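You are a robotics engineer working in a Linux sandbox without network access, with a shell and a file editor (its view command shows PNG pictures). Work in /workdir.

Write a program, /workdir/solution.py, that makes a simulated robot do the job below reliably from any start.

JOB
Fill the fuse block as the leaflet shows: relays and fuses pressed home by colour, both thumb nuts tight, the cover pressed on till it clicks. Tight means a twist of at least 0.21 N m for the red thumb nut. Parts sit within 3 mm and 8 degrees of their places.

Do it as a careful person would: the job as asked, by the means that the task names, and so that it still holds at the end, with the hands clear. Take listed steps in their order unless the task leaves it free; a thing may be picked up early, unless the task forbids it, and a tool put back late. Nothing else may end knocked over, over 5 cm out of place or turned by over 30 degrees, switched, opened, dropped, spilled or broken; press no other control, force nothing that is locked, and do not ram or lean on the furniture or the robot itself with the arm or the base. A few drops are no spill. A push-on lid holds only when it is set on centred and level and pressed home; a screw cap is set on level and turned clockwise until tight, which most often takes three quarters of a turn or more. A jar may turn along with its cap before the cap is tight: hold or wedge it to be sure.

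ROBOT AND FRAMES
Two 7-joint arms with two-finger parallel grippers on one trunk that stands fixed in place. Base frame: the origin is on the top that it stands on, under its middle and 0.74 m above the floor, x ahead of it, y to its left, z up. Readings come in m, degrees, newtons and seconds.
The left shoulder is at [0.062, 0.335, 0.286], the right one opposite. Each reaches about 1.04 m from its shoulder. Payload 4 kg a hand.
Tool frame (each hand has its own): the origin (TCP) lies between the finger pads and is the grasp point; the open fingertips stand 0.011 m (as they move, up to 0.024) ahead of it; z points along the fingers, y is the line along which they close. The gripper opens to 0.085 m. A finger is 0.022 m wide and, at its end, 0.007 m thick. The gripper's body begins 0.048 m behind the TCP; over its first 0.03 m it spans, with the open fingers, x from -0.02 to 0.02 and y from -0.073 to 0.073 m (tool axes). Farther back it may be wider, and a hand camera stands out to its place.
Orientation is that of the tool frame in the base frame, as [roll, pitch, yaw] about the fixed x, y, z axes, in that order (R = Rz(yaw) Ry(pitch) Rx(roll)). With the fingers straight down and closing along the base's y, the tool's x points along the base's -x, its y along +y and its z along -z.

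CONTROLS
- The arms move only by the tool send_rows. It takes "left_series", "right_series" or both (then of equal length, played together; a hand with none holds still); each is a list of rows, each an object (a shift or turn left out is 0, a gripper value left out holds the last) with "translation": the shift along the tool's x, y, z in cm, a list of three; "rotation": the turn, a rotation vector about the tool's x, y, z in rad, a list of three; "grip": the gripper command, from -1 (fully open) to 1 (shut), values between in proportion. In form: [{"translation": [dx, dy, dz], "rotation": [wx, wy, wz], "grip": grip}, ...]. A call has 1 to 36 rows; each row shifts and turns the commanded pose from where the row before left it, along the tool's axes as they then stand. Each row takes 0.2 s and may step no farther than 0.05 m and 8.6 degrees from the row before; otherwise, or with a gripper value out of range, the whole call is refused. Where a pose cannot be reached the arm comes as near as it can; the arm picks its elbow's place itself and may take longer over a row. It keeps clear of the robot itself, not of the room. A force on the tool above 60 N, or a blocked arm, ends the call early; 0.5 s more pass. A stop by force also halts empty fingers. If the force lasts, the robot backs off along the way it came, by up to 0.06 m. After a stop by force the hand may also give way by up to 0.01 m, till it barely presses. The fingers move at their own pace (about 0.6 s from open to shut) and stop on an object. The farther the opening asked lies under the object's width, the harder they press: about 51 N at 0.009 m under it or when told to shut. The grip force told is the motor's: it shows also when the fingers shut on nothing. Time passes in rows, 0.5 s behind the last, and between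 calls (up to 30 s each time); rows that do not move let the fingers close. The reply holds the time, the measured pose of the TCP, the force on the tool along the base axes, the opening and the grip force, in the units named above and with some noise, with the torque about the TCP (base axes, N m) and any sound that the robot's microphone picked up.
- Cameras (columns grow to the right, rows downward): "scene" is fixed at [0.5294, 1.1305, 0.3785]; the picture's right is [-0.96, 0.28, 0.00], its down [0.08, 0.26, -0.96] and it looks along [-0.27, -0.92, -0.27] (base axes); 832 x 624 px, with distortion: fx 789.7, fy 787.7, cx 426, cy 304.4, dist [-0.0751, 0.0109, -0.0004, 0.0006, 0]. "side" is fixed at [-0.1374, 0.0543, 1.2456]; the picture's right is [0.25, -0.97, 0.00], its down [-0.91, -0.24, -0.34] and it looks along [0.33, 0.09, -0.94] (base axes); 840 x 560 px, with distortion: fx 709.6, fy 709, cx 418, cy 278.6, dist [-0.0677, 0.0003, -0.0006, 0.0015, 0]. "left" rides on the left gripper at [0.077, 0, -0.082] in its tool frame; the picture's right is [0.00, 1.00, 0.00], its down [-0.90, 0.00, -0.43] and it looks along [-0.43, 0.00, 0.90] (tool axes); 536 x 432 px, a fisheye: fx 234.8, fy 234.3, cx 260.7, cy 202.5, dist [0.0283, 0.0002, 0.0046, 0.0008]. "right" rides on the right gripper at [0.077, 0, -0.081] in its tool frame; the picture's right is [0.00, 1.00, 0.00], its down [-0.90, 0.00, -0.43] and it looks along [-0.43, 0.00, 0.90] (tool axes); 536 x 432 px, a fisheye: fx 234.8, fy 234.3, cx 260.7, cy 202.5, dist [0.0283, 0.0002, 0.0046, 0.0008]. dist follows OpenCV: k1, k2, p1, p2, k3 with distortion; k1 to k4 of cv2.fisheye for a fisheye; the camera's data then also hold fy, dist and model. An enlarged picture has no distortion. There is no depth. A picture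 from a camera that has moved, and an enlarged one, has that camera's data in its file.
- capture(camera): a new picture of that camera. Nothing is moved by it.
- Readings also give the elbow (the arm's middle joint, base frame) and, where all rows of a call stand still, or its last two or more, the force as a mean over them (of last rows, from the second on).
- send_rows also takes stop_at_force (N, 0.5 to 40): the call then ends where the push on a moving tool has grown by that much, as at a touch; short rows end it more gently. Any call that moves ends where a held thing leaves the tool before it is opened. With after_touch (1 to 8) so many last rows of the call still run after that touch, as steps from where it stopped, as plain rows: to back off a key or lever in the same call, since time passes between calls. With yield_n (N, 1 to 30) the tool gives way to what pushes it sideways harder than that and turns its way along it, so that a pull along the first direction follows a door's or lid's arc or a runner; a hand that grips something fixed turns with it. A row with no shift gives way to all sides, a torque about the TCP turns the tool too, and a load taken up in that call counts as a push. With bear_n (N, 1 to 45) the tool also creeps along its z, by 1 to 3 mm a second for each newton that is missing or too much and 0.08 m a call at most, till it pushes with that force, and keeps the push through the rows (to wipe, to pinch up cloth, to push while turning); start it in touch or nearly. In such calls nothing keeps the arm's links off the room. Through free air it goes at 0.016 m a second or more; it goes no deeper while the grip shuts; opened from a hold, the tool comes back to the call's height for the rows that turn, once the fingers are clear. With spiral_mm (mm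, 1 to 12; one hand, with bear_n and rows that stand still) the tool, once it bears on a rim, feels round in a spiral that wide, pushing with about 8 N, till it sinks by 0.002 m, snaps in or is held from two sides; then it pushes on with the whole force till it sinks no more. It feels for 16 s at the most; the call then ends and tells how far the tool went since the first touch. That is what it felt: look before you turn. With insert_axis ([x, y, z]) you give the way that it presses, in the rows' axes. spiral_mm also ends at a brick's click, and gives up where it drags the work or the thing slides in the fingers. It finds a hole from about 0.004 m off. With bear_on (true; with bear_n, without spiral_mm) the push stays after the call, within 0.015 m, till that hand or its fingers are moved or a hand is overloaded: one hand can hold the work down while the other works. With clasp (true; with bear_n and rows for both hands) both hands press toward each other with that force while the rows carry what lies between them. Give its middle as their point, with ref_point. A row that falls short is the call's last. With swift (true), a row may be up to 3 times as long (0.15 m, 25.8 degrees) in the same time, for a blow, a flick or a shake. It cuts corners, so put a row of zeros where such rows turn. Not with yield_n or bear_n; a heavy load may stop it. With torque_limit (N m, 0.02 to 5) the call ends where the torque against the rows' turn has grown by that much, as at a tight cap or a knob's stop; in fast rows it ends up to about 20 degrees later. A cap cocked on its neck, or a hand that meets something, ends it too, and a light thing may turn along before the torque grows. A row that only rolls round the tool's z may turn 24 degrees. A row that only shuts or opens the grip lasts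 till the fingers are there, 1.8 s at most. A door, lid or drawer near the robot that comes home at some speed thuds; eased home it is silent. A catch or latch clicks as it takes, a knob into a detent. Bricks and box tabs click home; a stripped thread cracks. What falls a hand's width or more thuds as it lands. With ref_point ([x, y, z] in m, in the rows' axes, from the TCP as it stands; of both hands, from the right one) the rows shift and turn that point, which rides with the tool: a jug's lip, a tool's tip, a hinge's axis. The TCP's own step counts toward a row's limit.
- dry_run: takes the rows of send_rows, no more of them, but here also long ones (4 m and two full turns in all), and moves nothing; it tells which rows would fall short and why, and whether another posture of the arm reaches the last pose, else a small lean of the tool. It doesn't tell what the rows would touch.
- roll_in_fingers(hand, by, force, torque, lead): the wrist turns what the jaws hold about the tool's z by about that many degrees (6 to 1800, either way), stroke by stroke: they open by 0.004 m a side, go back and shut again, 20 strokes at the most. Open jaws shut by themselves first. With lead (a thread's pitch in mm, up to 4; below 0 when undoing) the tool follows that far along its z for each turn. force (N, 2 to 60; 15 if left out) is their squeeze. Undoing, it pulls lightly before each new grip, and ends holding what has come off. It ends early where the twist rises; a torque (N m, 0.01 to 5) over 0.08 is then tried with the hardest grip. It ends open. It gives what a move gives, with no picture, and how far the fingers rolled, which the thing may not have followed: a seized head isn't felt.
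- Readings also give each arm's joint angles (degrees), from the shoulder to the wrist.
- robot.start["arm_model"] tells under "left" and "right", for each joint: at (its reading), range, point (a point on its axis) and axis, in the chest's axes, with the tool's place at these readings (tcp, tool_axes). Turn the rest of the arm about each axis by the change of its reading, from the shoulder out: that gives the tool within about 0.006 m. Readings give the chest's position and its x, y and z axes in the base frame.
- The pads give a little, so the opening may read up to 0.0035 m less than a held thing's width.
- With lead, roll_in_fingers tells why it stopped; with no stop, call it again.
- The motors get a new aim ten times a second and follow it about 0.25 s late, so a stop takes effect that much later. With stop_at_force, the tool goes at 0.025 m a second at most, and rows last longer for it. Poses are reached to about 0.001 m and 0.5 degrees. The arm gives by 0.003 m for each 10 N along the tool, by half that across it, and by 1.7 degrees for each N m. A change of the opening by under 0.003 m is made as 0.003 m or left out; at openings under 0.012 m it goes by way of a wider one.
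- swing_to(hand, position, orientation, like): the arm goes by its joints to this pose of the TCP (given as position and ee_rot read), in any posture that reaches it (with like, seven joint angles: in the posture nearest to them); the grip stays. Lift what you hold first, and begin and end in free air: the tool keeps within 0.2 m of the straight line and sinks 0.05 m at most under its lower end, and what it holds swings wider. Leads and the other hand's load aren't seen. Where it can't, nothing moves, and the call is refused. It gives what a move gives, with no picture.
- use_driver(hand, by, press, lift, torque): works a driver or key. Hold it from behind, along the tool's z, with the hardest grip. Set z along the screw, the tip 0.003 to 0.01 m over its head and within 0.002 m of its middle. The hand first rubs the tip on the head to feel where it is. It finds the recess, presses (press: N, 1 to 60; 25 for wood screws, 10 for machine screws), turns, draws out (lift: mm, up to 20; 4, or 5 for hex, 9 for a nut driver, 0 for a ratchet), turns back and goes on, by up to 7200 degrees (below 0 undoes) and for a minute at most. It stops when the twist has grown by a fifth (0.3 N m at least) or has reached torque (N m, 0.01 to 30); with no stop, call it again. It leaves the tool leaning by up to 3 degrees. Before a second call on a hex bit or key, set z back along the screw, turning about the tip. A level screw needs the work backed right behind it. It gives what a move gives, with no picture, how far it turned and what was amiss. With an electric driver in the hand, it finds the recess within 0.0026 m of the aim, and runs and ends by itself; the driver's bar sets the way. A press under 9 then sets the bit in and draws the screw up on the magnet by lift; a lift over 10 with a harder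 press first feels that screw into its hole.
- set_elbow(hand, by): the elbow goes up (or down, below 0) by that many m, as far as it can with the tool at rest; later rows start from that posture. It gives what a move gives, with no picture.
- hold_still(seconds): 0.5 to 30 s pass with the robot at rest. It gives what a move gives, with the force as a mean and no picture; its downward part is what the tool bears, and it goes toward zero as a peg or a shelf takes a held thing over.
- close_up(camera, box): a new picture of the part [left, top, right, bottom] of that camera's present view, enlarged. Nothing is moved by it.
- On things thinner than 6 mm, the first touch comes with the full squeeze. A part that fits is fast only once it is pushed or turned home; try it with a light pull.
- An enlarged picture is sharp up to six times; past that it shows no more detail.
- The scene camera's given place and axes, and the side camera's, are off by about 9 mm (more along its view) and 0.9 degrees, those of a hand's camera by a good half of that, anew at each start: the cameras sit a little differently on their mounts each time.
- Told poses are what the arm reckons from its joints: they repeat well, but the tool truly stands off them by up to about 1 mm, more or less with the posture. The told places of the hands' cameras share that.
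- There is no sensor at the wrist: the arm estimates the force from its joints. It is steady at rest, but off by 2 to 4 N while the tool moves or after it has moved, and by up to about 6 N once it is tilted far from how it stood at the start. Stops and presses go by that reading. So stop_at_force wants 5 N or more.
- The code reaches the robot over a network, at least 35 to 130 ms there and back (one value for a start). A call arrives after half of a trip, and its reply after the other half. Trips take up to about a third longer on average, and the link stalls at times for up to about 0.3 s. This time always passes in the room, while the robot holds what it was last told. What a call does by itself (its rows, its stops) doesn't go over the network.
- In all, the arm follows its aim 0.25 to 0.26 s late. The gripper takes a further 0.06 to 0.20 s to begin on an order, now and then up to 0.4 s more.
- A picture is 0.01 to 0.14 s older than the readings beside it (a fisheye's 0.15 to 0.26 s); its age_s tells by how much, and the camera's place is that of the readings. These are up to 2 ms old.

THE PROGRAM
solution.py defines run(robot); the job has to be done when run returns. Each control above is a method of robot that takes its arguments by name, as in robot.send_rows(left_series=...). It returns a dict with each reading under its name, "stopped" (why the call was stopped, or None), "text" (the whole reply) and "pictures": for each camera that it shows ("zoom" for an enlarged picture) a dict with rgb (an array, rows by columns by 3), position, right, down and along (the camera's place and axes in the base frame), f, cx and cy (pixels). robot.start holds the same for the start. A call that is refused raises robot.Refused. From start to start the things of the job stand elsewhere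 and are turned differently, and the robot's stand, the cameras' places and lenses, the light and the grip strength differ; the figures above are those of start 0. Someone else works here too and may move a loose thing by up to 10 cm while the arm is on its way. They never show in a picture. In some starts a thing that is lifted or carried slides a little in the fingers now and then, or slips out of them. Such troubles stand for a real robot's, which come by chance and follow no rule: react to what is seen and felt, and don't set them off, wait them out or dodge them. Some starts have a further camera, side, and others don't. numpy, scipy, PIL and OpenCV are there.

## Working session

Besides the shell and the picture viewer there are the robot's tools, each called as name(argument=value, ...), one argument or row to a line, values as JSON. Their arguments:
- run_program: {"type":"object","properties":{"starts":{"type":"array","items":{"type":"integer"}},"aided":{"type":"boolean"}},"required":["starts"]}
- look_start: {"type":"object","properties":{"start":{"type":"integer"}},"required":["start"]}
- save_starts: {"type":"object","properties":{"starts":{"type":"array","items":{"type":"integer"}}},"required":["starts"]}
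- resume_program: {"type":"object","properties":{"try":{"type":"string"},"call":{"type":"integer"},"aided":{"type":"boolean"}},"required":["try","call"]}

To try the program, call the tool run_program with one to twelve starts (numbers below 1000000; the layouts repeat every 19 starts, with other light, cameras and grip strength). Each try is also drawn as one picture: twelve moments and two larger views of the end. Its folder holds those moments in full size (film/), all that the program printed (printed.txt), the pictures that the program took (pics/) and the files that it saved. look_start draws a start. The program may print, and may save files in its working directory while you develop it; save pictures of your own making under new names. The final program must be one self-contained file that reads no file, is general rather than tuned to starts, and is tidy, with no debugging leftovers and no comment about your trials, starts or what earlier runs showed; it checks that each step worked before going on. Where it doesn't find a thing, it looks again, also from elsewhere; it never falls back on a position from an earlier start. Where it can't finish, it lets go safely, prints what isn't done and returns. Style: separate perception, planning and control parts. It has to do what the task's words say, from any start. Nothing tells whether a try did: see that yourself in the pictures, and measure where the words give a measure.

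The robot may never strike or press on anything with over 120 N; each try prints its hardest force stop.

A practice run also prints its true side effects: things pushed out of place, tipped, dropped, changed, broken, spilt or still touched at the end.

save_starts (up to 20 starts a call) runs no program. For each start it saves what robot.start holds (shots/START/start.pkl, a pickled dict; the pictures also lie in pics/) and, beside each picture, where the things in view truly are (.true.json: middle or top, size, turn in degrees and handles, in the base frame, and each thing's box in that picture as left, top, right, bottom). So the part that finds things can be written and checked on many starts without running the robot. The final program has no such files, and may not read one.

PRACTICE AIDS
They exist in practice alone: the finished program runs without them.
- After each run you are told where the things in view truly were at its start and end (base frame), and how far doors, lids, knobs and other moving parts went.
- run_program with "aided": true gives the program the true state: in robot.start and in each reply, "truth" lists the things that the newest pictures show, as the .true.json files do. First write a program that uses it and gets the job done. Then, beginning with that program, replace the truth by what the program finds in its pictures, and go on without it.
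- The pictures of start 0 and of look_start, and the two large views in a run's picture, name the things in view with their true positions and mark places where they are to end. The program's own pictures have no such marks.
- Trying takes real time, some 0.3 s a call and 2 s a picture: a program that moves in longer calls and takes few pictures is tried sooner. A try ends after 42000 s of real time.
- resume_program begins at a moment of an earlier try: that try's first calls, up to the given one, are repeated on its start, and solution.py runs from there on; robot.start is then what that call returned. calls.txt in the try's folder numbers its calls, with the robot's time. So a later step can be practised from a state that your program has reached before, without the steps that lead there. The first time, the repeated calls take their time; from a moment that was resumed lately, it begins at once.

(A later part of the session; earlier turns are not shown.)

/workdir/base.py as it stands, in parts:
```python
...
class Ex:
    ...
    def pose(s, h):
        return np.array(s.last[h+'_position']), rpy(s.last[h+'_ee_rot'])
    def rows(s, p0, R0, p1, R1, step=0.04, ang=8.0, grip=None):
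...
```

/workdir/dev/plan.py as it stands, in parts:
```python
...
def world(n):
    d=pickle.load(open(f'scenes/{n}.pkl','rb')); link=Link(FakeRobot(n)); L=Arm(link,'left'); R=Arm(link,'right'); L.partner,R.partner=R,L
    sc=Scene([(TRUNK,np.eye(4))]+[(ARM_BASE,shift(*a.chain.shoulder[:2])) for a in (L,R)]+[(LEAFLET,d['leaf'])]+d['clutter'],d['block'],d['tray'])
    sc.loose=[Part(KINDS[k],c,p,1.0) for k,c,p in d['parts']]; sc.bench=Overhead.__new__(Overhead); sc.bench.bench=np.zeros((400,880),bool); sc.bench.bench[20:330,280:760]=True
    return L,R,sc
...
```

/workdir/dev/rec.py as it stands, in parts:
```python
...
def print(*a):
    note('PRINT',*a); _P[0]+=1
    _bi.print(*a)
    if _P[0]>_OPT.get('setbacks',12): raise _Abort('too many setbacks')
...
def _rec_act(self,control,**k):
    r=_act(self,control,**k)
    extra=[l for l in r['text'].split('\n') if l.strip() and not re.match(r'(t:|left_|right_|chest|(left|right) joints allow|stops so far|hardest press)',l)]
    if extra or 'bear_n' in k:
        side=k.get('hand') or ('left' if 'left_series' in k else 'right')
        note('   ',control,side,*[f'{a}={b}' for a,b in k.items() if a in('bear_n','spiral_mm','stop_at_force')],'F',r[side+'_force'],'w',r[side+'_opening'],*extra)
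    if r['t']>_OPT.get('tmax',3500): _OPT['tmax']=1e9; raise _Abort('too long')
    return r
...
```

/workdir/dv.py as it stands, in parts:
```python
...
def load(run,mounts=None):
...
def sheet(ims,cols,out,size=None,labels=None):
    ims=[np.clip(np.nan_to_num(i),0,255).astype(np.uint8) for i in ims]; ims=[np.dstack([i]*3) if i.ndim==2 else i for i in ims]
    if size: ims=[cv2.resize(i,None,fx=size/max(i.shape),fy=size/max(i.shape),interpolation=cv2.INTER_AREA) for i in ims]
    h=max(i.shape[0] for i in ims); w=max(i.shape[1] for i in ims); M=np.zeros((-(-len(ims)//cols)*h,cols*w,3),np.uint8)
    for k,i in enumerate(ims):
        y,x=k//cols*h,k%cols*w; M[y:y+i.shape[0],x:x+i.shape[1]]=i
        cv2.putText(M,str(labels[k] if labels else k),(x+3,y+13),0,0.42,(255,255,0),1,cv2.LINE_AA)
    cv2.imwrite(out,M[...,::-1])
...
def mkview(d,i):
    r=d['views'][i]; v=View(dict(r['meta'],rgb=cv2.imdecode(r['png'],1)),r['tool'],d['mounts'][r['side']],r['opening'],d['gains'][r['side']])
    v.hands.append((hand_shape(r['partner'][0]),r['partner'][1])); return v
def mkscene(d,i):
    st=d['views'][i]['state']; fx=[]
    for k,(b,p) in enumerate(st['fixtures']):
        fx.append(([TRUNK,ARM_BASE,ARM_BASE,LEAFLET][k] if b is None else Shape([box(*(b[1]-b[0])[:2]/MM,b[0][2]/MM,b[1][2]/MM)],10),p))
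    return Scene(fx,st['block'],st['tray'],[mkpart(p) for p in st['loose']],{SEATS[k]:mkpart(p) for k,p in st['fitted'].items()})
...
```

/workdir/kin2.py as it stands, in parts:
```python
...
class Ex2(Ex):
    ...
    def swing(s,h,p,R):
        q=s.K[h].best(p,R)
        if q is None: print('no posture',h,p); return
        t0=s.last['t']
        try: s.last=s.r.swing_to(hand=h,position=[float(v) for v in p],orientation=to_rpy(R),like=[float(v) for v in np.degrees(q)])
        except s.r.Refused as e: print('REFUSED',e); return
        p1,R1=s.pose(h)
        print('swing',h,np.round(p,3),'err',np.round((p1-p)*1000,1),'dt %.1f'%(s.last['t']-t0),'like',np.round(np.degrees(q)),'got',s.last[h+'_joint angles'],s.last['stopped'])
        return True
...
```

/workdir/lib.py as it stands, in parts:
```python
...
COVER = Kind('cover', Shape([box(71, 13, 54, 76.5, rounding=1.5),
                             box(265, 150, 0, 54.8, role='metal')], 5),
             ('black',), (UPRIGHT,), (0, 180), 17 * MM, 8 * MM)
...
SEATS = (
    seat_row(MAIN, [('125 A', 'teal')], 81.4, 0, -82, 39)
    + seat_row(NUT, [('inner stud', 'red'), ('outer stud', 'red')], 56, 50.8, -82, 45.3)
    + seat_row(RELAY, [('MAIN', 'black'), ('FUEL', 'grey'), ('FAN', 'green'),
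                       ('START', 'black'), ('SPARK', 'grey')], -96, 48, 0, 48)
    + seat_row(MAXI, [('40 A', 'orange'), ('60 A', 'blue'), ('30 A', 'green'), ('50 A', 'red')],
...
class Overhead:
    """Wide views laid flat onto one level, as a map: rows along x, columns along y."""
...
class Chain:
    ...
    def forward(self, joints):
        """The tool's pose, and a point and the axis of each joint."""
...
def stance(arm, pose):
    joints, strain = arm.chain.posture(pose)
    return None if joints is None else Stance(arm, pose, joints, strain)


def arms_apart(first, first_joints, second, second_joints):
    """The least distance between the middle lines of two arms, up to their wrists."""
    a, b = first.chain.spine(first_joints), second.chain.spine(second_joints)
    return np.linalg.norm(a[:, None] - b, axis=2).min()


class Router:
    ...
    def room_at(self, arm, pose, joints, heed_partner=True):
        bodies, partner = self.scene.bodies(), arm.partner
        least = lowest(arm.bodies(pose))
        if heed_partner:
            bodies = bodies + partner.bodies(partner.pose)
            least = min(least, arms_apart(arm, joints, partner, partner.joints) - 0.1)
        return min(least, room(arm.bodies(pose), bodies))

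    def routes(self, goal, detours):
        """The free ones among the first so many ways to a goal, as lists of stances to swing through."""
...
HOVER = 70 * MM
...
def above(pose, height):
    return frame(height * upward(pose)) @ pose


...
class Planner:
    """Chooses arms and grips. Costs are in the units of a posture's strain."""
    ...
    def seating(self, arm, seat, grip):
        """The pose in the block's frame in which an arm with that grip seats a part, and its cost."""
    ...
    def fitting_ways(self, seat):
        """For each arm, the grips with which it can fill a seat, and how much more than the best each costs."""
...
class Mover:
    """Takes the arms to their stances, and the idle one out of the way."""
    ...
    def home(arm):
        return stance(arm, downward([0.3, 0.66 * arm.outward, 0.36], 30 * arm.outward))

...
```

View /tmp/v.png

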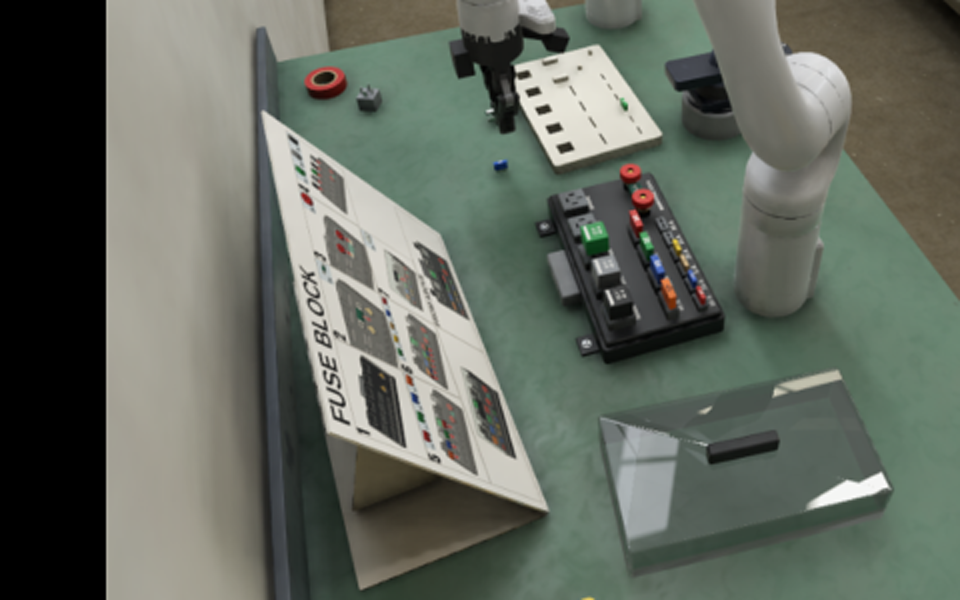

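```bash
cd /workdir && ./py - <<E
import cv2,glob
f=sorted(glob.glob('runs/027_start66/film/*'))[-1]; im=cv2.imread(f)
cv2.imwrite('/tmp/v.png',cv2.resize(im[im.shape[0]//4:,im.shape[1]//5:im.shape[1]*3//4],None,fx=2,fy=2,interpolation=cv2.INTER_CUBIC))
E
cat src/34_overview.py
```

```text
# ======================================================================================
# Perception: the large things, from an overview of the bench
# ======================================================================================

def greenness(rgb):
    return (rgb[..., 1] - rgb[..., 0]) / (rgb[..., 1] + rgb[..., 0] + 20.0)


def white_balance(views):
    """The gains that make the large white things in a camera's wide views a pale cream."""
    pixels = np.vstack([view.rgb[:view.size[1] // 2].reshape(-1, 3) for view in views])
    pixels = pixels[pixels.max(1) < 252]
    white = np.median(pixels[pixels.min(1) >= np.percentile(pixels.min(1), 95)], 0)
    gains = np.array([1.0, 0.985, 0.94]) / white
    return gains / gains.mean()


class Overhead:
    """Wide views laid flat onto one level, as a map: rows along x, columns along y."""
    STEP = 2.5 * MM
    CORNER = np.array([-0.15, -1.1])

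    def __init__(self, views, height, known=()):
        grid = np.stack(np.mgrid[:400, :880], -1) * self.STEP + self.CORNER
        points = np.dstack([grid, np.full(grid.shape[:2], height)])
        self.rgb, best = np.zeros((*grid.shape[:2], 3), np.float32), np.full(grid.shape[:2], 0.6)
        for view in views:
            pixels, steepness = view.project(points), unit(view.eye - points)[..., 2]
            across, down = np.moveaxis((pixels - view.centre) / view.focal, -1, 0)
            past_fingers = (down < 0.13) | ((np.abs(across) < 0.27) & (down < 0.45))
            clear = view.holds(pixels) & past_fingers & (np.hypot(across, down) < 1.0) & (steepness > 0.6)
            colours = pick_pixels(view.colours, pixels)
            bench = clear & (greenness(colours) > 0.04)
            take = clear & (steepness > best)
            if bench.sum() > 1000:
                self.rgb[take], best[take] = colours[take] * 110 / np.median(colours[bench]), steepness[take]
        self.seen = best > 0.6
        self.hue, self.saturation, self.value = np.moveaxis(cv2.cvtColor(self.rgb, cv2.COLOR_RGB2HSV), -1, 0)
        self.green = greenness(self.rgb) > 0.04
        spots = cv2.findNonZero(cv2.erode(np.uint8(self.green & (self.value > 70)), np.ones((9, 9))))
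        self.bench = cv2.fillConvexPoly(np.zeros(best.shape, np.uint8), cv2.convexHull(spots), 1) > 0
        self.dark = np.clip((125 - self.value) / 50, 0, 1) * (self.bench & ~self.green)
        self.white = np.clip((self.rgb.min(2) - 120) / 20, 0, 1) * (self.bench & ~self.green)
        self.open = self.bench & (self.clearances(known) > 25 * MM)

    def place(self, cells):
        return np.asarray(cells) * self.STEP + self.CORNER

    def cells(self, points):
        return (np.asarray(points)[..., :2] - self.CORNER) / self.STEP

    def near(self, point, reach=0.05):
        """Whether some of the bench lies within reach of a point."""
        low, high = np.maximum(self.cells([point - reach, point + reach]), 0).astype(int)
        return self.bench[low[0]:high[0], low[1]:high[1]].any()

    def clearances(self, bodies, bench_edge=False):
        """For each cell, how far it is from the nearest body as seen from above, or else from the bench's edge."""
        covered = np.uint8(~self.bench & bench_edge)
        for shape, pose in bodies:
            outline = cv2.convexHull(np.int32(self.cells(carry(pose, shape.corners))[:, ::-1]))
            cv2.fillConvexPoly(covered, outline, 1)
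        return cv2.distanceTransform(1 - covered, cv2.DIST_L2, 3) * self.STEP

    def matches(self, image, layers, count=3, headings=range(0, 360, 3)):
        """The level poses on the open bench at which a pattern fits the image best, with their scores.

        The pattern is painted in layers; each is a weight for the image's mean over it and
        a list of rectangles (width, depth, x, y in mm).
        """
        reach = max(np.hypot(w / 2 + abs(x), d / 2 + abs(y)) for _, layer in layers for w, d, x, y in layer)
        half = int(reach * MM / self.STEP)
        offsets = np.stack(np.mgrid[-half:half + 1, -half:half + 1], -1) * self.STEP / MM
        best, turned = np.zeros(image.shape), np.zeros(image.shape)
        for heading in headings:
            local, painted = offsets @ turn('z', heading)[:2, :2], np.full(offsets.shape[:2], -1)
            for number, (_, layer) in enumerate(layers):
                for width, depth, x, y in layer:
                    painted[(np.abs(local[..., 0] - x) <= width / 2) & (np.abs(local[..., 1] - y) <= depth / 2)] = number
            pattern = sum(weight * (painted == number) / np.sum(painted == number)
                          for number, (weight, _) in enumerate(layers))
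            score = cv2.filter2D(np.float32(image), -1, np.float32(pattern)) * self.open
            turned[score > best], best = heading, np.maximum(best, score)
        found = []
        for _ in range(count):
            row, column = np.unravel_index(best.argmax(), best.shape)
            found.append((shift(*self.place((row, column))) @ turn('z', turned[row, column]), best[row, column]))
            cv2.circle(best, (int(column), int(row)), 16, 0, -1)
        return found


def spot_block(views):
    """Roughly where the block may be, the likeliest pose first."""
    overhead = Overhead(views, 40 * MM)
    sockets = [(*SOCKETS[seat.kind][0], *seat.pose[:2, 3] / MM) for seat in SEATS if seat.kind in SOCKETS]
    return overhead.matches(overhead.dark, [(-0.4, [(295, 180, 0, -45)]), (1, [(262, 148, 0, -45)]), (-0.3, sockets)])


def spot_tray(views, known):
    overhead = Overhead(views, TRAY_TOP, known)
    pockets = [(22, 22, x, 58) for x in range(-96, 97, 48)]
    return overhead.matches(overhead.white, [(-0.8, [(280, 192, 0, 0)]), (1, [(255, 167, 0, 0)]), (-0.2, pockets)])


def spot_cover(views, known):
    """Candidates for the smoked cover: a dark handle on a dull patch of bench."""
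    overhead = Overhead(views, 70 * MM, known)
    dull = np.clip(1 - greenness(overhead.rgb) / np.median(greenness(overhead.rgb)[overhead.green]), 0, 1)
    shade = (np.log(110 / np.clip(overhead.value, 30, 110)) + 0.5 * dull) * (overhead.seen & overhead.open)
    layers = [(0.5, [(250, 135, 0, 0)]), (-1, [(100, 45, 0, 0)]), (1, [(70, 13, 0, 0)])]
    return overhead.matches(shade, layers, 5, range(0, 180, 3))


def spot_leaflet(views, known):
    overhead = Overhead(views, 0.0, known)
    layers = [(-1, [(470, 35, 0, -2.5)]), (1, [(430, 15, 0, 7.5)])]
    return overhead.matches(overhead.white, layers, 3, range(-150, -30, 2))


def spot_clutter(views, known):
    """Bodies for the large, brightly coloured things that have no part in the job."""
    overhead = Overhead(views, 60 * MM, known)
    coloured = np.uint8((overhead.saturation > 0.6) & (overhead.value > 70) & ~overhead.green)
    bodies = []
    for outline in cv2.findContours(coloured, cv2.RETR_EXTERNAL, cv2.CHAIN_APPROX_SIMPLE)[0]:
        centre, size, angle = cv2.minAreaRect(np.ascontiguousarray(outline[:, 0, ::-1]))
        width, depth = np.array(size) * overhead.STEP / MM
        if cv2.contourArea(outline) * overhead.STEP ** 2 > (36 * MM) ** 2 and min(width, depth) > 50:
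            shape = Shape([box(width + 10, depth + 10, 0, min(max(width, depth), 140))], 10)
            bodies.append((shape, shift(*overhead.place(centre)) @ turn('z', angle)))
    return bodies
```

View /tmp/v.png

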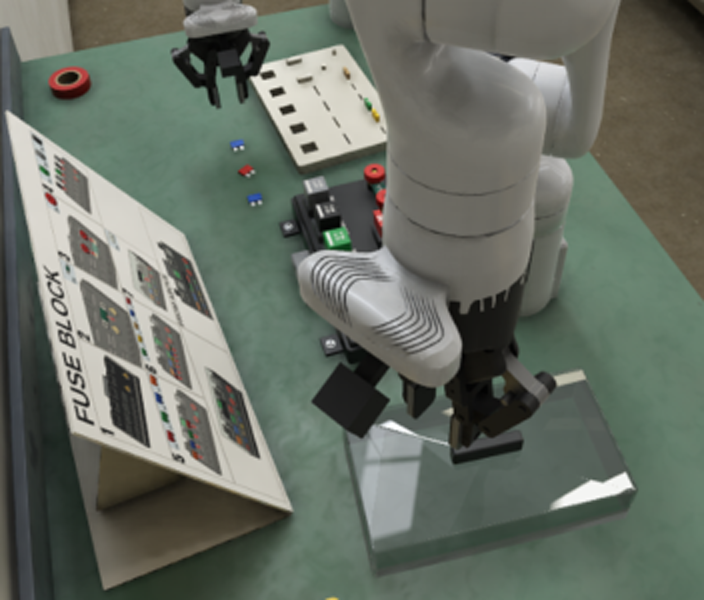

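```bash
cd /workdir && cat src/38_parts.py
```

```text
# ======================================================================================
# Perception: the small parts
# ======================================================================================

# For each colour: its range of hues and its least saturation.
HUES = {'red': (-15, 13, 0.3), 'orange': (13, 33, 0.4), 'beige': (33, 45, 0.18), 'yellow': (45, 66, 0.33),
        'green': (108, 149, 0.36), 'teal': (149, 180, 0.33), 'blue': (200, 245, 0.25)}
NEUTRAL = ('black', 'grey')


class Palette:
    """Where a close view shows each colour."""

    def __init__(self, view):
        per_mm = view.scale(view.on_level(view.size / 2, 0.02)) * MM
        self.view, self.per_mm = view, per_mm
        self.image = cv2.GaussianBlur(view.colours, (0, 0), max(0.8, 0.35 * per_mm))
        hue, saturation, self.value = np.moveaxis(cv2.cvtColor(self.image, cv2.COLOR_RGB2HSV), -1, 0)
        bench = self.value[greenness(self.image) > 0.06]
        self.bench_value = (np.median(bench) if len(bench) > 0.1 * self.value.size
                            else np.percentile(self.value, 75) / 1.7)
        self.masks = {name: ((hue - low) % 360 < high - low) & (saturation > least) & (self.value > 55)
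                      for name, (low, high, least) in HUES.items()}
        self.masks['beige'] &= self.value > 0.95 * self.bench_value
        for name, mask in self.masks.items():
            solid = cv2.morphologyEx(np.uint8(mask), cv2.MORPH_OPEN, round_kernel(0.3 * per_mm))
            self.masks[name] = cv2.morphologyEx(solid, cv2.MORPH_CLOSE, round_kernel(1.5 * per_mm)) > 0
        self.masks.update(dict.fromkeys(NEUTRAL, saturation * self.value < 0.1 * self.value + 5))
        self.plain = cv2.morphologyEx(self.image, cv2.MORPH_OPEN, round_kernel(2.6 * per_mm))    # without lettering

    def blob_centre(self, colour, taken):
        """The middle of the thickest spot of a colour, or None."""
        mask = np.uint8(self.masks[colour] & ~taken)
        depth = cv2.distanceTransform(mask, cv2.DIST_L2, 3)
        if depth.max() < 1.7 * self.per_mm:
            return None
        peak = np.unravel_index(depth.argmax(), depth.shape)
        labels = cv2.connectedComponents(np.uint8(depth > 0.8 * self.per_mm))[1]
        pixels, centre = np.argwhere(labels == labels[peak]), np.array(peak)
        for _ in range(3):
            centre = pixels[np.linalg.norm(pixels - centre, axis=1) < 19 * self.per_mm].mean(0)
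        return centre[::-1], labels == labels[peak]

    def plain_faces(self, taken):
        """The middles of colourless, even patches of about a relay's size."""
        plain = cv2.GaussianBlur(np.log(self.plain + 30), (0, 0), 0.5 * self.per_mm)
        steps = cv2.morphologyEx(plain, cv2.MORPH_GRADIENT, round_kernel(0.7 * self.per_mm)).max(2)
        depth = cv2.distanceTransform(np.uint8((steps < 0.07) & self.masks['grey'] & ~taken), cv2.DIST_L2, 5)
        peaks = (depth == cv2.dilate(depth, round_kernel(9 * self.per_mm))) & (np.abs(depth / self.per_mm - 12) < 5.5)
        return cv2.connectedComponentsWithStats(cv2.dilate(np.uint8(peaks), round_kernel(3 * self.per_mm)))[3][1:]

    def silhouette(self, part):
        """A window round a part's body, and the masks of its inside and its surroundings there."""
        mask = np.uint8(self.view.cover(solids_of([part.body], 'body')))
        left, top, width, height = cv2.boundingRect(mask)
        margin = int(4 * self.per_mm)
        window = np.s_[max(top - margin, 0):top + height + margin, max(left - margin, 0):left + width + margin]
        inward, outward = (cv2.distanceTransform(m, cv2.DIST_L2, 3) / self.per_mm for m in (mask[window], 1 - mask[window]))
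        return window, inward > 0.9, (outward > 1.2) & (outward < 3)

    def colour_of(self, part):
        """Which of its kind's colours a part has, lettering and sheen aside; or None."""
        window, inside, _ = self.silhouette(part)
        pixels = self.image[window][inside]
        chroma = np.ptp(pixels, axis=1)
        hue, saturation, _ = cv2.cvtColor(pixels[chroma >= np.median(chroma)].mean(0)[None, None], cv2.COLOR_RGB2HSV)[0, 0]
        if saturation < 0.17:
            return NEUTRAL[int(self.lightness(part) > 0.8)] if part.kind is RELAY else None
        misses = {name: abs((hue - (low + high) / 2 + 180) % 360 - 180) - (high - low) / 2
                  for name, (low, high, _) in HUES.items() if name in part.kind.colours}
        return min(misses, key=misses.get) if min(misses.values()) < 8 else None

    def fill(self, part, ignored):
        """The share of a part's outline that has its colour, less that of the ground around it."""
        window, inside, around = self.silhouette(part)
        inside, plain = inside & ~ignored[window], self.plain[window]
        if not inside.any():
            return 0.0
        fitting = alike = self.masks[part.colour][window] & ~ignored[window]
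        if part.colour in NEUTRAL:
            tone = np.percentile(plain[inside], 65, 0)
            fitting = fitting & (plain.max(2) < 1.25 * tone.max() + 10)
            alike = fitting & (np.abs(plain - tone).max(2) < 0.04 * tone.max() + 2)
        return fitting[inside].mean() - alike[around].mean()

    def lightness(self, part):
        window, inside, _ = self.silhouette(part)
        return np.percentile(self.value[window][inside], 35) / self.bench_value


def stripe_turned(part, view):
    """A relay's pose, turned about its axis so that its stripe is where the view shows it; or None."""
    length, width, offset = RELAY_STRIPE
    spots = np.array([(x, offset + y, 25) for x in np.linspace(-0.45, 0.45, 15) * length
                      for y in (-0.2 * width, 0.2 * width)]) * MM
    if unit(view.eye - part.middle) @ part.pose[:3, 2] < 0.35:
        return None
    poses = [part.pose @ turn('z', angle) for angle in (0, 90, 180, 270)]
    whiteness = [np.percentile(pick_pixels(view.rgb, view.project(carry(pose, spots))).min(1), 25) for pose in poses]
    second, first = np.argsort(whiteness)[-2:]
    return poses[first] if whiteness[first] > whiteness[second] + 12 else None


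class PartFinder:
    """Finds the parts that one close view shows, apart from those that are known already."""
    RESTING = (4, 4, 0.7, 2.5, 2.5, 10)     # how far a guess may be off, in mm and degrees
    PROPPED = (5, 5, 6, 20, 20, 15)
    STANDING = (1.5, 1.5, 0.7, 2, 2, 3)

    def __init__(self, view, scene, known, kinds=LOOSE_KINDS):
        self.view, self.scene, self.kinds = view, scene, kinds
        self.palette = Palette(view)
        self.blockers = [(BLOCK, scene.block), (TRAY, scene.tray), *(part.body for part in known)]
        self.covers = [part for part in known if part.kind is COVER]
        small = [part.body for part in known if part.kind is not COVER]
        self.taken = (view.cover(solids_of(small + view.hands + [(STUDS, scene.block)]), 1.2 * self.palette.per_mm)
                      | view.cover(solids_of(scene.fixtures), -6 * self.palette.per_mm))

    def search(self, thorough=False):
        found = [part for kind, place in TRAY_PLACES if (part := self.standing_at(kind, self.scene.tray @ place))]
        for colour in HUES:
            tried = np.zeros_like(self.taken)
            for _ in range(8):
                spot = self.palette.blob_centre(colour, self.taken | tried)
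                if spot is None:
                    break
                part = self.explain(spot[0], colour, 0.5)
                if part:
                    found.append(part)
                else:
                    tried |= cv2.dilate(np.uint8(spot[1]), round_kernel(self.palette.per_mm)) > 0
        dull = [(TRUNK, UPRIGHT), *(part.body for part in self.covers)] + [(BLOCK, self.scene.block)] * (not thorough)
        tray = self.view.cover(solids_of([(TRAY, self.scene.tray)]))
        pale = tray & (self.palette.plain.max(2) > 0.87 * np.median(self.palette.value[tray])) if tray.any() else tray
        for pixel in self.palette.plain_faces(self.taken | pale | self.view.cover(solids_of(dull))):
            part = None if self.taken[int(pixel[1]), int(pixel[0])] else self.explain(pixel, 'grey', 1.0)
            if part:
                found.append(part)
        return found

    def standing_at(self, kind, pose):
        """The part that stands in one of the tray's places, or None."""
        pixels = self.view.project(carry(pose, kind.shape.body_corners))
        if kind not in self.kinds or not self.view.holds(pixels, 4).all():
            return None
        pose = fit_pose(kind.shape, pose, [self.view], self.STANDING, self.blockers, reaches=(2, 1.5, 1, 0.6))
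        match = agreement(kind.shape, pose, [self.view], self.blockers)
        part = Part(kind, None, pose, match.quality, [self.view])
        window, inside, _ = self.palette.silhouette(part)
        if match.quality < 0.5 or match.in_sight < 0.5 or self.taken[window][inside].mean() > 0.5:
            return None
        part.colour = self.palette.colour_of(part)
        return self.accept(part) if part.colour and (kind is not RELAY or stripe_turned(part, self.view) is not None) else None

    def ground(self, pixel, above):
        """The height of what a thing lies on, if a point that far above it is seen at the pixel."""
        tops = [(COVER.shape.solids[1], cover.pose) for cover in self.covers]
        for solid, pose in (*tops, (BLOCK.solids[0], self.scene.block), (TRAY.solids[0], self.scene.tray)):
            top = solid.rings[1]
            x, y, _ = carry(invert(pose), self.view.on_level(pixel, top[0, 2] + above))
            if top[0, 0] < x < top[2, 0] and top[0, 1] < y < top[2, 1]:
                return top[0, 2]
        return 0.0

    def guesses(self, pixel, colour, share):
        """Each way to lie of each kind of that colour, slid onto the picture's edges."""
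        for kind in self.kinds:
            for attitude in kind.attitudes if colour in kind.colours else ():
                above = 2 * share * carry(attitude, kind.shape.middle)[2]
                ground = self.ground(pixel, above)
                x, y, _ = self.view.on_level(pixel, ground + above)
                pins_down = attitude[2, 2] > 0.9 and kind in SOCKETS
                if not pins_down or abs(ground - TRAY_TOP) < MM:
                    sunk = [(TRAY, self.scene.tray)] if pins_down else []
                    pose, gain = slide_onto_edges(kind.shape, shift(x, y, ground) @ attitude, self.view, 5 * MM, sunk)
                    yield gain, Part(kind, colour, pose)
                elif kind is RELAY:
                    ground -= kind.shape.bounds[0][2]
                    x, y, _ = self.view.on_level(pixel, ground + above)
                    pose, gain = slide_onto_edges(kind.shape, shift(x, y, ground) @ attitude, self.view, 5 * MM)
                    yield gain, Part(kind, colour, pose)

    def explain(self, pixel, colour, share):
        """The part that best explains a spot which lies at that share of its height, or None."""
        guesses = [part for gain, part in sorted(self.guesses(pixel, colour, share), key=lambda g: -g[0]) if gain > 0]
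        guesses = [part for part in guesses[:40] if self.palette.fill(part, self.taken) > 0.35]
        groups = {}
        for part in guesses:
            groups.setdefault((part.kind, round(part.pose[2, 2])), []).append(part)
        shortlist = [part for (_, up), group in groups.items() for part in group[:1 if up else 3]]
        results = [self.judge(part, self.RESTING) for part in shortlist]
        if results and max(results, key=lambda r: r[0])[1].quality < 0.72:
            results += [self.judge(part, self.PROPPED, 0.85) for part in shortlist]
        results = [(score, part) for score, part in results if score > 0]
        return self.accept(max(results, key=lambda r: r[0])[1]) if results else None

    def accept(self, part):
        if part.colour in NEUTRAL:
            part.colour = NEUTRAL[int(self.palette.lightness(part) > 0.8)]
        if part.kind is RELAY and part.pose[2, 2] > 0.7:
            part.pose = first_of(stripe_turned(part, self.view), part.pose)
        self.taken |= self.view.cover(solids_of([part.body]), 1.2 * self.palette.per_mm)
        self.blockers.append(part.body)
        return part

    def judge(self, guess, spread, trust=1.0):
        shape, views = guess.kind.shape, [self.view]
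        pose = fit_pose(shape, guess.pose, views, spread, self.blockers, reaches=(2, 1.5, 1, 0.6))
        match = agreement(shape, pose, views, self.blockers)
        part = Part(guess.kind, guess.colour, pose, match.quality, views)
        fill = self.palette.fill(part, self.taken)
        whole = self.view.holds(self.view.project(carry(pose, shape.body_corners))).all()
        like_block = part.colour in NEUTRAL and room([part.body], self.blockers[:1]) < 10 * MM
        sound = (whole and match.quality > 0.58 + 0.12 * like_block and match.in_sight > 0.5 and fill > 0.6
                 and room([part.body], self.blockers[2:]) > -2 * MM and not sunk_into(shape, pose, self.scene.block))
        if pose[2, 2] < -0.7 and part.kind is not NUT or abs(pose[2, 0]) > 0.7 and part.kind in (MAXI, BLADE):
            trust *= 0.6    # it would hardly come to rest like that
        return trust * match.gain * fill * sound, part


def first_of(*poses):
    return next(pose for pose in poses if pose is not None)


def settled(part, eye, within=4):
    """A part's pose, levelled by up to some degrees and moved along the line of sight onto the top
    that it rests on; None if there is no such top."""
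    pose, shape = part.pose, part.kind.shape
    axis = np.abs(pose[2, :3]).argmax()
    level = Rotation.align_vectors([UP], [pose[:3, axis] * np.sign(pose[2, axis])])[0]
    if level.magnitude() < np.radians(within):
        pose = frame(part.middle) @ frame(axes=level.as_matrix()) @ frame(-part.middle) @ pose
    low, body_low = (carry(pose, corners)[:, 2].min() for corners in (shape.corners, shape.body_corners))
    gaps = [low, low - TRAY_TOP, *(body_low - place[2, 3] for kind, place in TRAY_PLACES if kind is part.kind)]
    gap, sight = min(gaps, key=abs), eye - part.middle
    if abs(gap) > 3 * MM:
        return None
    return frame(-gap * sight / sight[2]) @ pose


def refit(part, view, scene, closely=False):
    """Match a loose part with a new view. Tells whether it is still there; None if the view can't tell."""
    shape, blockers = part.kind.shape, scene.bodies(without=part)
    if Outline(shape, part.pose, view, [*blockers, *view.hands]).in_sight < 0.6:
        return None

    def fitted(start):
        pose = fit_pose(shape, start, [view], (2, 2, 0.3, 2.5, 2.5, 6), blockers)
        resting = settled(replace(part, pose=pose), view.eye)
        if resting is None:
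            return fit_pose(shape, pose, [*part.views[-2:], view], PartFinder.PROPPED, blockers)
        return fit_pose(shape, resting, [view], (1, 1, 0.1, 0.6, 0.6, 3), blockers, reaches=(1, 0.7, 0.5))

    starts = [part.pose]
    if closely:
        away, level = unit((part.middle - view.eye) * [1, 1, 0]), first_of(settled(part, view.eye, 25), part.pose)
        starts += [frame(away * nudge * MM) @ level for nudge in (0, 2.5, -2.5)]
    pose, quality = best_of(shape, [fitted(start) for start in starts], [view], blockers)
    if quality < 0.55 or sunk_into(shape, pose, scene.block):
        return False
    part.pose, part.quality, part.views = pose, quality, [*part.views[-2:], view]
    return True


def sunk_into(shape, pose, block):
    """Whether a part's body would lie inside the bench or the block."""
    corners = carry(pose, shape.body_corners)
    return min(corners[:, 2].min(), BLOCK.distances(carry(invert(block), corners)).min()) < -3 * MM


def fit_held(part, tool, views):
    """The pose of a part between the pads of a hand at a pose, as some views show it, and its quality.

    One view cannot tell how far the part has slid along the line of sight.
    """
    shape, axes, doubt = part.kind.shape, tool[:3, :3], 1 if len(views) == 1 else 3
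    sight = unit((part.middle - views[0].eye) @ axes * [1, 0, 1])
    across = np.cross(sight, [0, 1, 0])
    pivot = frame(part.middle, axes)
    for nudges, angles in (((0, 2, -2), (0,)), ((0, 3, -3, 6, -6), (0, 15, -15))):
        starts = [pivot @ frame((a * across + b * sight) * MM) @ turn('y', angle) @ invert(pivot) @ part.pose
                  for a, b, angle in itertools.product(nudges, nudges[:1 if len(views) == 1 else 3], angles)]
        poses = [fit_pose(shape, start, views, (doubt, 0.7, doubt, 1, 4 * doubt, 1), axes=axes) for start in starts]
        pose, quality = best_of(shape, poses, views)
        if quality > 0.7:
            break
    return pose, quality


def between_pads(part):
    """A held part's pose in the tool's frame, squared up and centred as the shut jaws force it."""
    axes = part.pose[:3, :3]
    if part.kind is NUT:
        facing = np.array([0.0, 1.0, 0.0]) - axes[1, 2] * axes[:, 2]
    else:
        index = np.abs(axes[1]).argmax()
        facing = axes[:, index] * np.sign(axes[1, index])
    square = Rotation.align_vectors([[0, 1, 0]], [facing])[0].as_matrix()
    middle = carry(part.pose, np.mean(part.kind.shape.bounds, 0))
    return frame(middle * [1, 0, 1], square) @ frame(-middle) @ part.pose
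```

```bash
cd /workdir && ./py - <<E
from dv import *
ims=[cv2.imread(f'shots/{n}/pics/'+sorted(f for f in __import__('os').listdir(f'shots/{n}/pics') if f.endswith('scene.png'))[0])[...,::-1] for n in range(19)]
sheet(ims,5,'/tmp/v.png',size=330)
for f in sorted(glob.glob('runs/02[27]*/rec.pkl'))+sorted(glob.glob('runs/015*/rec.pkl')):
    d=pickle.load(open(f,'rb')); c=np.argwhere(d['bench'])*2.5e-3+[-0.15,-1.1]
    print(f,c.min(0),c.max(0),[ (y,c[np.abs(c[:,1]-y)<0.01][:,0].max().round(3)) for y in (-0.3,0,0.3,0.6)],'leaf',d['end']['fixtures'][3][1][:2,3])
E
```

```text
runs/022_start39/rec.pkl [-0.04 -0.39] [0.66 0.85] [(-0.3, np.float64(0.658)), (0, np.float64(0.658)), (0.3, np.float64(0.658)), (0.6, np.float64(0.658))] leaf [0.45 0.23]Traceback (most recent call last):
  File "<stdin>", line 6, in <module>
    return umr_maximum(a, axis, None, out, keepdims, initial, where)
ValueError: zero-size array to reduction operation maximum which has no identity
```

View /tmp/v.png

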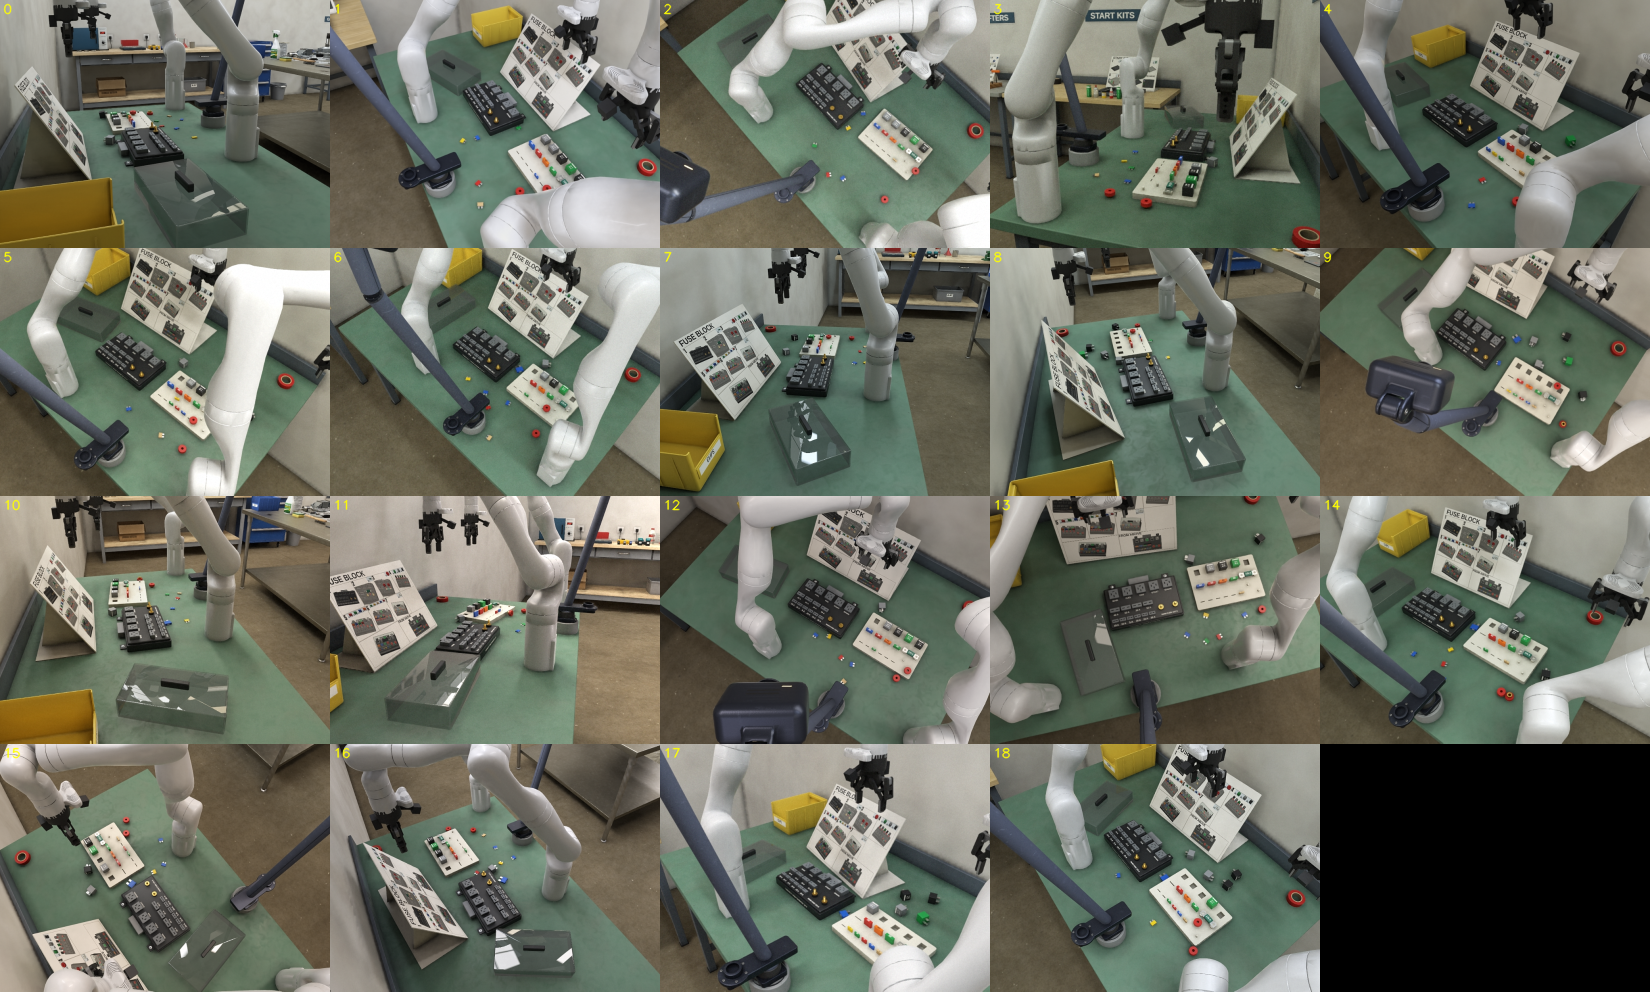

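```bash
cd /workdir && cat src/30_view.py && ./py - <<E
from dv import *
for f in sorted(glob.glob('runs/02[27]*/rec.pkl'))+sorted(glob.glob('runs/015*/rec.pkl')):
    d=pickle.load(open(f,'rb')); c=np.argwhere(d['bench'])*2.5e-3+[-0.15,-1.1]
    print(f,c.min(0),c.max(0),'leaf',d['end']['fixtures'][3][1][:2,3])
from dev.plan import *
L,R,sc=world(9); print(L.chain.links)
E
```

```text
# ======================================================================================
# Perception: pictures
# ======================================================================================

NOMINAL_MOUNT = shift(0.077, 0, -0.0813) @ turn('z', 90) @ turn('x', -25.5)


class View:
    """A hand camera's picture, plain or enlarged, with the place it was taken from."""

    def __init__(self, picture, tool, mount, opening, gains=(1, 1, 1)):
        self.rgb, self.gains = picture['rgb'], gains
        self.focal = np.array([picture['f'], picture.get('fy', picture['f'])])
        self.centre = np.array([picture['cx'], picture['cy']])
        self.fisheye = picture['dist'] if picture.get('model') == 'fisheye' else None
        self.size = np.array(self.rgb.shape[1::-1])
        self.tool, self.camera = tool, tool @ mount
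        self.hands = [(hand_shape(opening), tool)]
        self.edge_maps = {}

    @property
    def eye(self):
        return self.camera[:3, 3]

    @property
    def colours(self):
        """The picture without the camera's colour cast."""
        return self.rgb * np.float32(self.gains)

    def project(self, points):
        local = (np.asarray(points) - self.eye) @ self.camera[:3, :3]
        if self.fisheye is None:
            return local[..., :2] / np.maximum(local[..., 2:], 1e-6) * self.focal + self.centre
        radius = np.maximum(np.linalg.norm(local[..., :2], axis=-1, keepdims=True), 1e-9)
        angle = np.arctan2(radius, local[..., 2:])
        bent = angle * np.polyval([*self.fisheye[::-1], 1], angle ** 2)
        return local[..., :2] / radius * bent * self.focal + self.centre

    def on_level(self, pixels, height):
        """Where the rays through these pixels of an enlarged picture meet a level plane."""
        flat = (np.asarray(pixels) - self.centre) / self.focal
        rays = np.concatenate([flat, np.ones_like(flat[..., :1])], -1) @ self.camera[:3, :3].T
        return self.eye + rays * (height - self.eye[2]) / rays[..., 2:]

    def scale(self, point):
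        """Pixels per metre at a point."""
        return self.focal[0] / ((point - self.eye) @ self.camera[:3, 2])

    def holds(self, pixels, border=0):
        return np.all((pixels >= border) & (pixels <= self.size - 1 - border), axis=-1)

    def cover(self, point_sets, grown=0):
        """A mask of the pixels inside the outline of any of the convex sets of points."""
        mask = np.zeros(self.rgb.shape[:2], np.uint8)
        for points in point_sets:
            ahead = points[(points - self.eye) @ self.camera[:3, 2] > 0.02]
            if len(ahead) > 2:
                cv2.fillConvexPoly(mask, cv2.convexHull(np.int32(self.project(ahead).round())), 1)
        if grown:
            mask = (cv2.dilate if grown > 0 else cv2.erode)(mask, round_kernel(abs(grown)))
        return mask > 0

    def edge_map(self, blur=0):
        """The colour gradients' tensor (xx, xy, yy), relative to the brightness around."""
        if blur not in self.edge_maps:
            if blur:
                self.edge_maps[blur] = cv2.GaussianBlur(self.edge_map(), (0, 0), blur)
            else:
                image = cv2.GaussianBlur(self.rgb.astype(np.float32), (0, 0), 0.8)
                level = cv2.blur(image.mean(2), (15, 15))[..., None] + 25
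                x, y = (cv2.Sobel(image, -1, *order) / (8 * level) for order in ((1, 0), (0, 1)))
                self.edge_maps[0] = np.dstack([(x * x).sum(2), (x * y).sum(2), (y * y).sum(2)])
        return self.edge_maps[blur]


def round_kernel(radius):
    return cv2.getStructuringElement(cv2.MORPH_ELLIPSE, (2 * max(1, round(radius)) + 1,) * 2)


def solids_of(bodies, role=None):
    return [carry(pose, np.vstack(solid.rings)) for shape, pose in bodies
            for solid in shape.solids if role in (None, solid.role)]


def pick_pixels(image, pixels):
    """The image's values at these (column, row) positions."""
    pixels = np.asarray(pixels, np.float32)
    flat = pixels.reshape(-1, 2)
    rows = -(-len(flat) // 1024)
    grid = np.resize(flat, (rows, min(len(flat), 1024), 2))
    values = cv2.remap(image, grid, None, cv2.INTER_LINEAR, borderMode=cv2.BORDER_REPLICATE)
    return values.reshape(-1, *image.shape[2:])[:len(flat)].reshape(pixels.shape[:-1] + image.shape[2:])
runs/022_start39/rec.pkl [-0.04 -0.39] [0.66 0.85] leaf [0.45 0.23]
runs/022_start51/rec.pkl [-0.04 -0.68] [0.66 0.56] leaf [ 0.51 -0.02]
runs/027_start57/rec.pkl [-0.05 -0.43] [0.66 0.8 ] leaf [0.51 0.17]
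runs/027_start65/rec.pkl [-0.05 -0.38] [0.66 0.86] leaf [0.48 0.29]
runs/027_start66/rec.pkl [-0.15 -0.37] [0.66 0.85] leaf [0.42 0.31]
runs/027_start67/rec.pkl [-0.05 -0.38] [0.66 0.86] leaf [0.49 0.15]
runs/015_start21/rec.pkl [-0.05 -0.43] [0.66 0.81] leaf [0.47 0.26]
[0.42 0.31 0.31]
```

```bash
cd /workdir && cat > dev/emul.py <<'E'
"""offline emulation of arm readings"""
from dev.plan import *
def put(arm,joints,opening=None):
    T=arm.chain.forward(np.array(joints,float))[0]; r=arm.link.reading=dict(arm.link.reading)
    r[arm.side+'_joint angles']=list(joints); r[arm.side+'_position']=T[:3,3]; r[arm.side+'_ee_rot']=Rotation.from_matrix(T[:3,:3]).as_euler('xyz',degrees=True); arm.aim=T
    if opening is not None: r[arm.side+'_opening']=opening
E
./py - <<E
from dev.emul import *
d=pickle.load(open('runs/028_start66/rec.pkl','rb'))
L,R,_=world(9); sc=mkscene(d,53); sc.loose=[p for p in sc.loose if p.kind is COVER or p.colour!='blue']; P=Planner([L,R],sc); M=Mover([L,R],sc)
put(L,M.home(L).joints); put(R,M.home(R).joints,0.005); print(L.joints)
seat=SEATS[16]
for c,g in P.fitting_ways(seat)[R][:6]:
    pose,cc=P.seating(R,seat,g); T=above(sc.block@pose@g.pose,HOVER); s=stance(R,T)
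    print('%.1f %.1f'%(c,cc),T[:3,2],T[:3,0],s.joints,'room',M.router.room_at(R,T,s.joints),'apart',arms_apart(R,s.joints,L,L.joints), next(M.router.routes(s,40),None) is not None)
print([(round(c,1),round(g.cost,1)) for c,g in P.fitting_ways(seat)[L]])
E
```

```text
[-54.12  13.03   0.05  81.77  -0.01  85.19  24.19]
0.0 4.8 [ 0. -0. -1.] [0. 1. 0.] [79.75 45.16  0.02 69.38 -0.01 65.47 10.05] room 0.0039872003101193085 apart 0.13846529876449484 True
0.0 4.8 [ 0. -0. -1.] [0. 1. 0.] [79.75 45.16  0.02 69.38 -0.01 65.47 10.05] room 0.0039872003101193085 apart 0.13846529876449484 True
0.7 4.8 [ 0. -0. -1.] [0. 1. 0.] [79.75 45.06  0.02 69.26 -0.01 65.68 10.05] room 0.0039872003101193085 apart 0.13843931594143313 True
0.7 4.8 [ 0. -0. -1.] [0. 1. 0.] [79.75 45.06  0.02 69.26 -0.01 65.68 10.05] room 0.0039872003101193085 apart 0.13843931594143313 True
2.9 4.2 [ 0.    0.17 -0.98] [0.   0.98 0.17] [ 67.1   40.19 -19.89  83.25  14.93  49.15  -0.55] room 0.010124334320685352 apart 0.15824121992539472 True
2.9 4.2 [ 0.    0.17 -0.98] [0.   0.98 0.17] [ 67.1   40.19 -19.89  83.25  14.93  49.15  -0.55] room 0.010124334320685352 apart 0.15824121992539472 True
[(np.float64(12.8), 14.5), (np.float64(12.8), 14.5), (np.float64(13.7), 11.0), (np.float64(13.7), 11.0), (np.float64(14.5), 16.2), (np.float64(14.5), 16.2), (np.float64(15.4), 12.6), (np.float64(15.4), 12.6), (np.float64(15.8), 14.5), (np.float64(15.8), 14.5), (np.float64(17.5), 16.2), (np.float64(17.5), 16.2), (np.float64(18.2), 17.9), (np.float64(18.2), 17.9), (np.float64(20.0), 19.6), (np.float64(20.0), 19.6)]
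```

```bash
cd /workdir && awk '$2>2160 && $2<2200' runs/028_start66/calls.txt; ./lg 028_start66 150 'XXX' | awk -F'[# ]' '$2>=949 && $2<=967'; ./py - <<E
from dv import *
d=pickle.load(open('runs/027_start66/rec.pkl','rb'))
V=[mkview(d,i) for i in range(len(d['views'])) if d['views'][i]['tag']=='wide'][:6]
o=Overhead(V,0.0); im=o.rgb.copy(); 
cs=cv2.findContours(np.uint8(o.bench),cv2.RETR_EXTERNAL,cv2.CHAIN_APPROX_SIMPLE)[0]; im=np.clip(im,0,255).astype(np.uint8); cv2.drawContours(im,cs,-1,(255,0,255),1)
sheet([cv2.resize(im,None,fx=1.4,fy=1.4)],1,'/tmp/v.png')
E
```

```text
941 2161.4 s send_rows
942 2162.8 s send_rows
943 2164.0 s send_rows
944 2165.0 s send_rows
945 2167.2 s send_rows
946 2169.4 s send_rows
947 2175.7 s swing_to
948 2178.4 s swing_to
949 2179.6 s swing_to
950 2182.8 s swing_to
951 2185.8 s swing_to
952 2189.5 s swing_to
953 2192.0 s swing_to
954 2193.2 s swing_to
955 2198.3 s swing_to
956 2199.6 s send_rows
#949 t2164 v54     send_rows right F [-0.3, -1.5, 2.8] w 0.0052 hardest press of base, trunk or arm so far: 33 N
#949 t2164 v54 shut right w 5.2 for 5.1
#950 t2165 v54     send_rows left F [-0.6, -0.6, -0.3] w 0.0259 hardest press of base, trunk or arm so far: 33 N
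#951 t2167 v54     send_rows left F [1.1, -1.1, 1.0] w 0.0259 hardest press of base, trunk or arm so far: 33 N
#952 t2169 v54     send_rows right F [-0.7, 1.1, -0.5] w 0.0052 hardest press of base, trunk or arm so far: 33 N
#953 t2176 v54     swing_to left F [2.5, -0.1, -0.2] w 0.0259 hardest press of base, trunk or arm so far: 33 N
#955 t2178 v54     swing_to right F [0.2, -1.1, 1.2] w 0.0052 hardest press of base, trunk or arm so far: 33 N
#957 t2180 v54     swing_to right F [-0.3, -1.0, 0.0] w 0.0052 hardest press of base, trunk or arm so far: 33 N
#959 t2183 v54     swing_to right F [0.4, 0.9, 1.7] w 0.0052 hardest press of base, trunk or arm so far: 33 N
#960 t2186 v54     swing_to right F [0.6, 1.2, 0.8] w 0.0052 hardest press of base, trunk or arm so far: 33 N
#961 t2190 v54     swing_to right F [0.3, -2.0, 0.4] w 0.0052 hardest press of base, trunk or arm so far: 33 N
#963 t2192 v54     swing_to right F [1.7, -0.2, 2.2] w 0.0052 hardest press of base, trunk or arm so far: 33 N
#965 t2193 v54     swing_to right F [-1.0, -0.4, 1.1] w 0.0052 hardest press of base, trunk or arm so far: 33 N
#966 t2193 v54 PRINT blue blade fuse (15 A): the right arm finds no free way
#966 t2193 v54 snapshot seat 16 real 1764
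#966 t2193 v54 resting_place [0.33  0.01  0.013] 
#967 t2198 v54     swing_to right F [0.3, -1.2, 0.1] w 0.0052 hardest press of base, trunk or arm so far: 33 N
```

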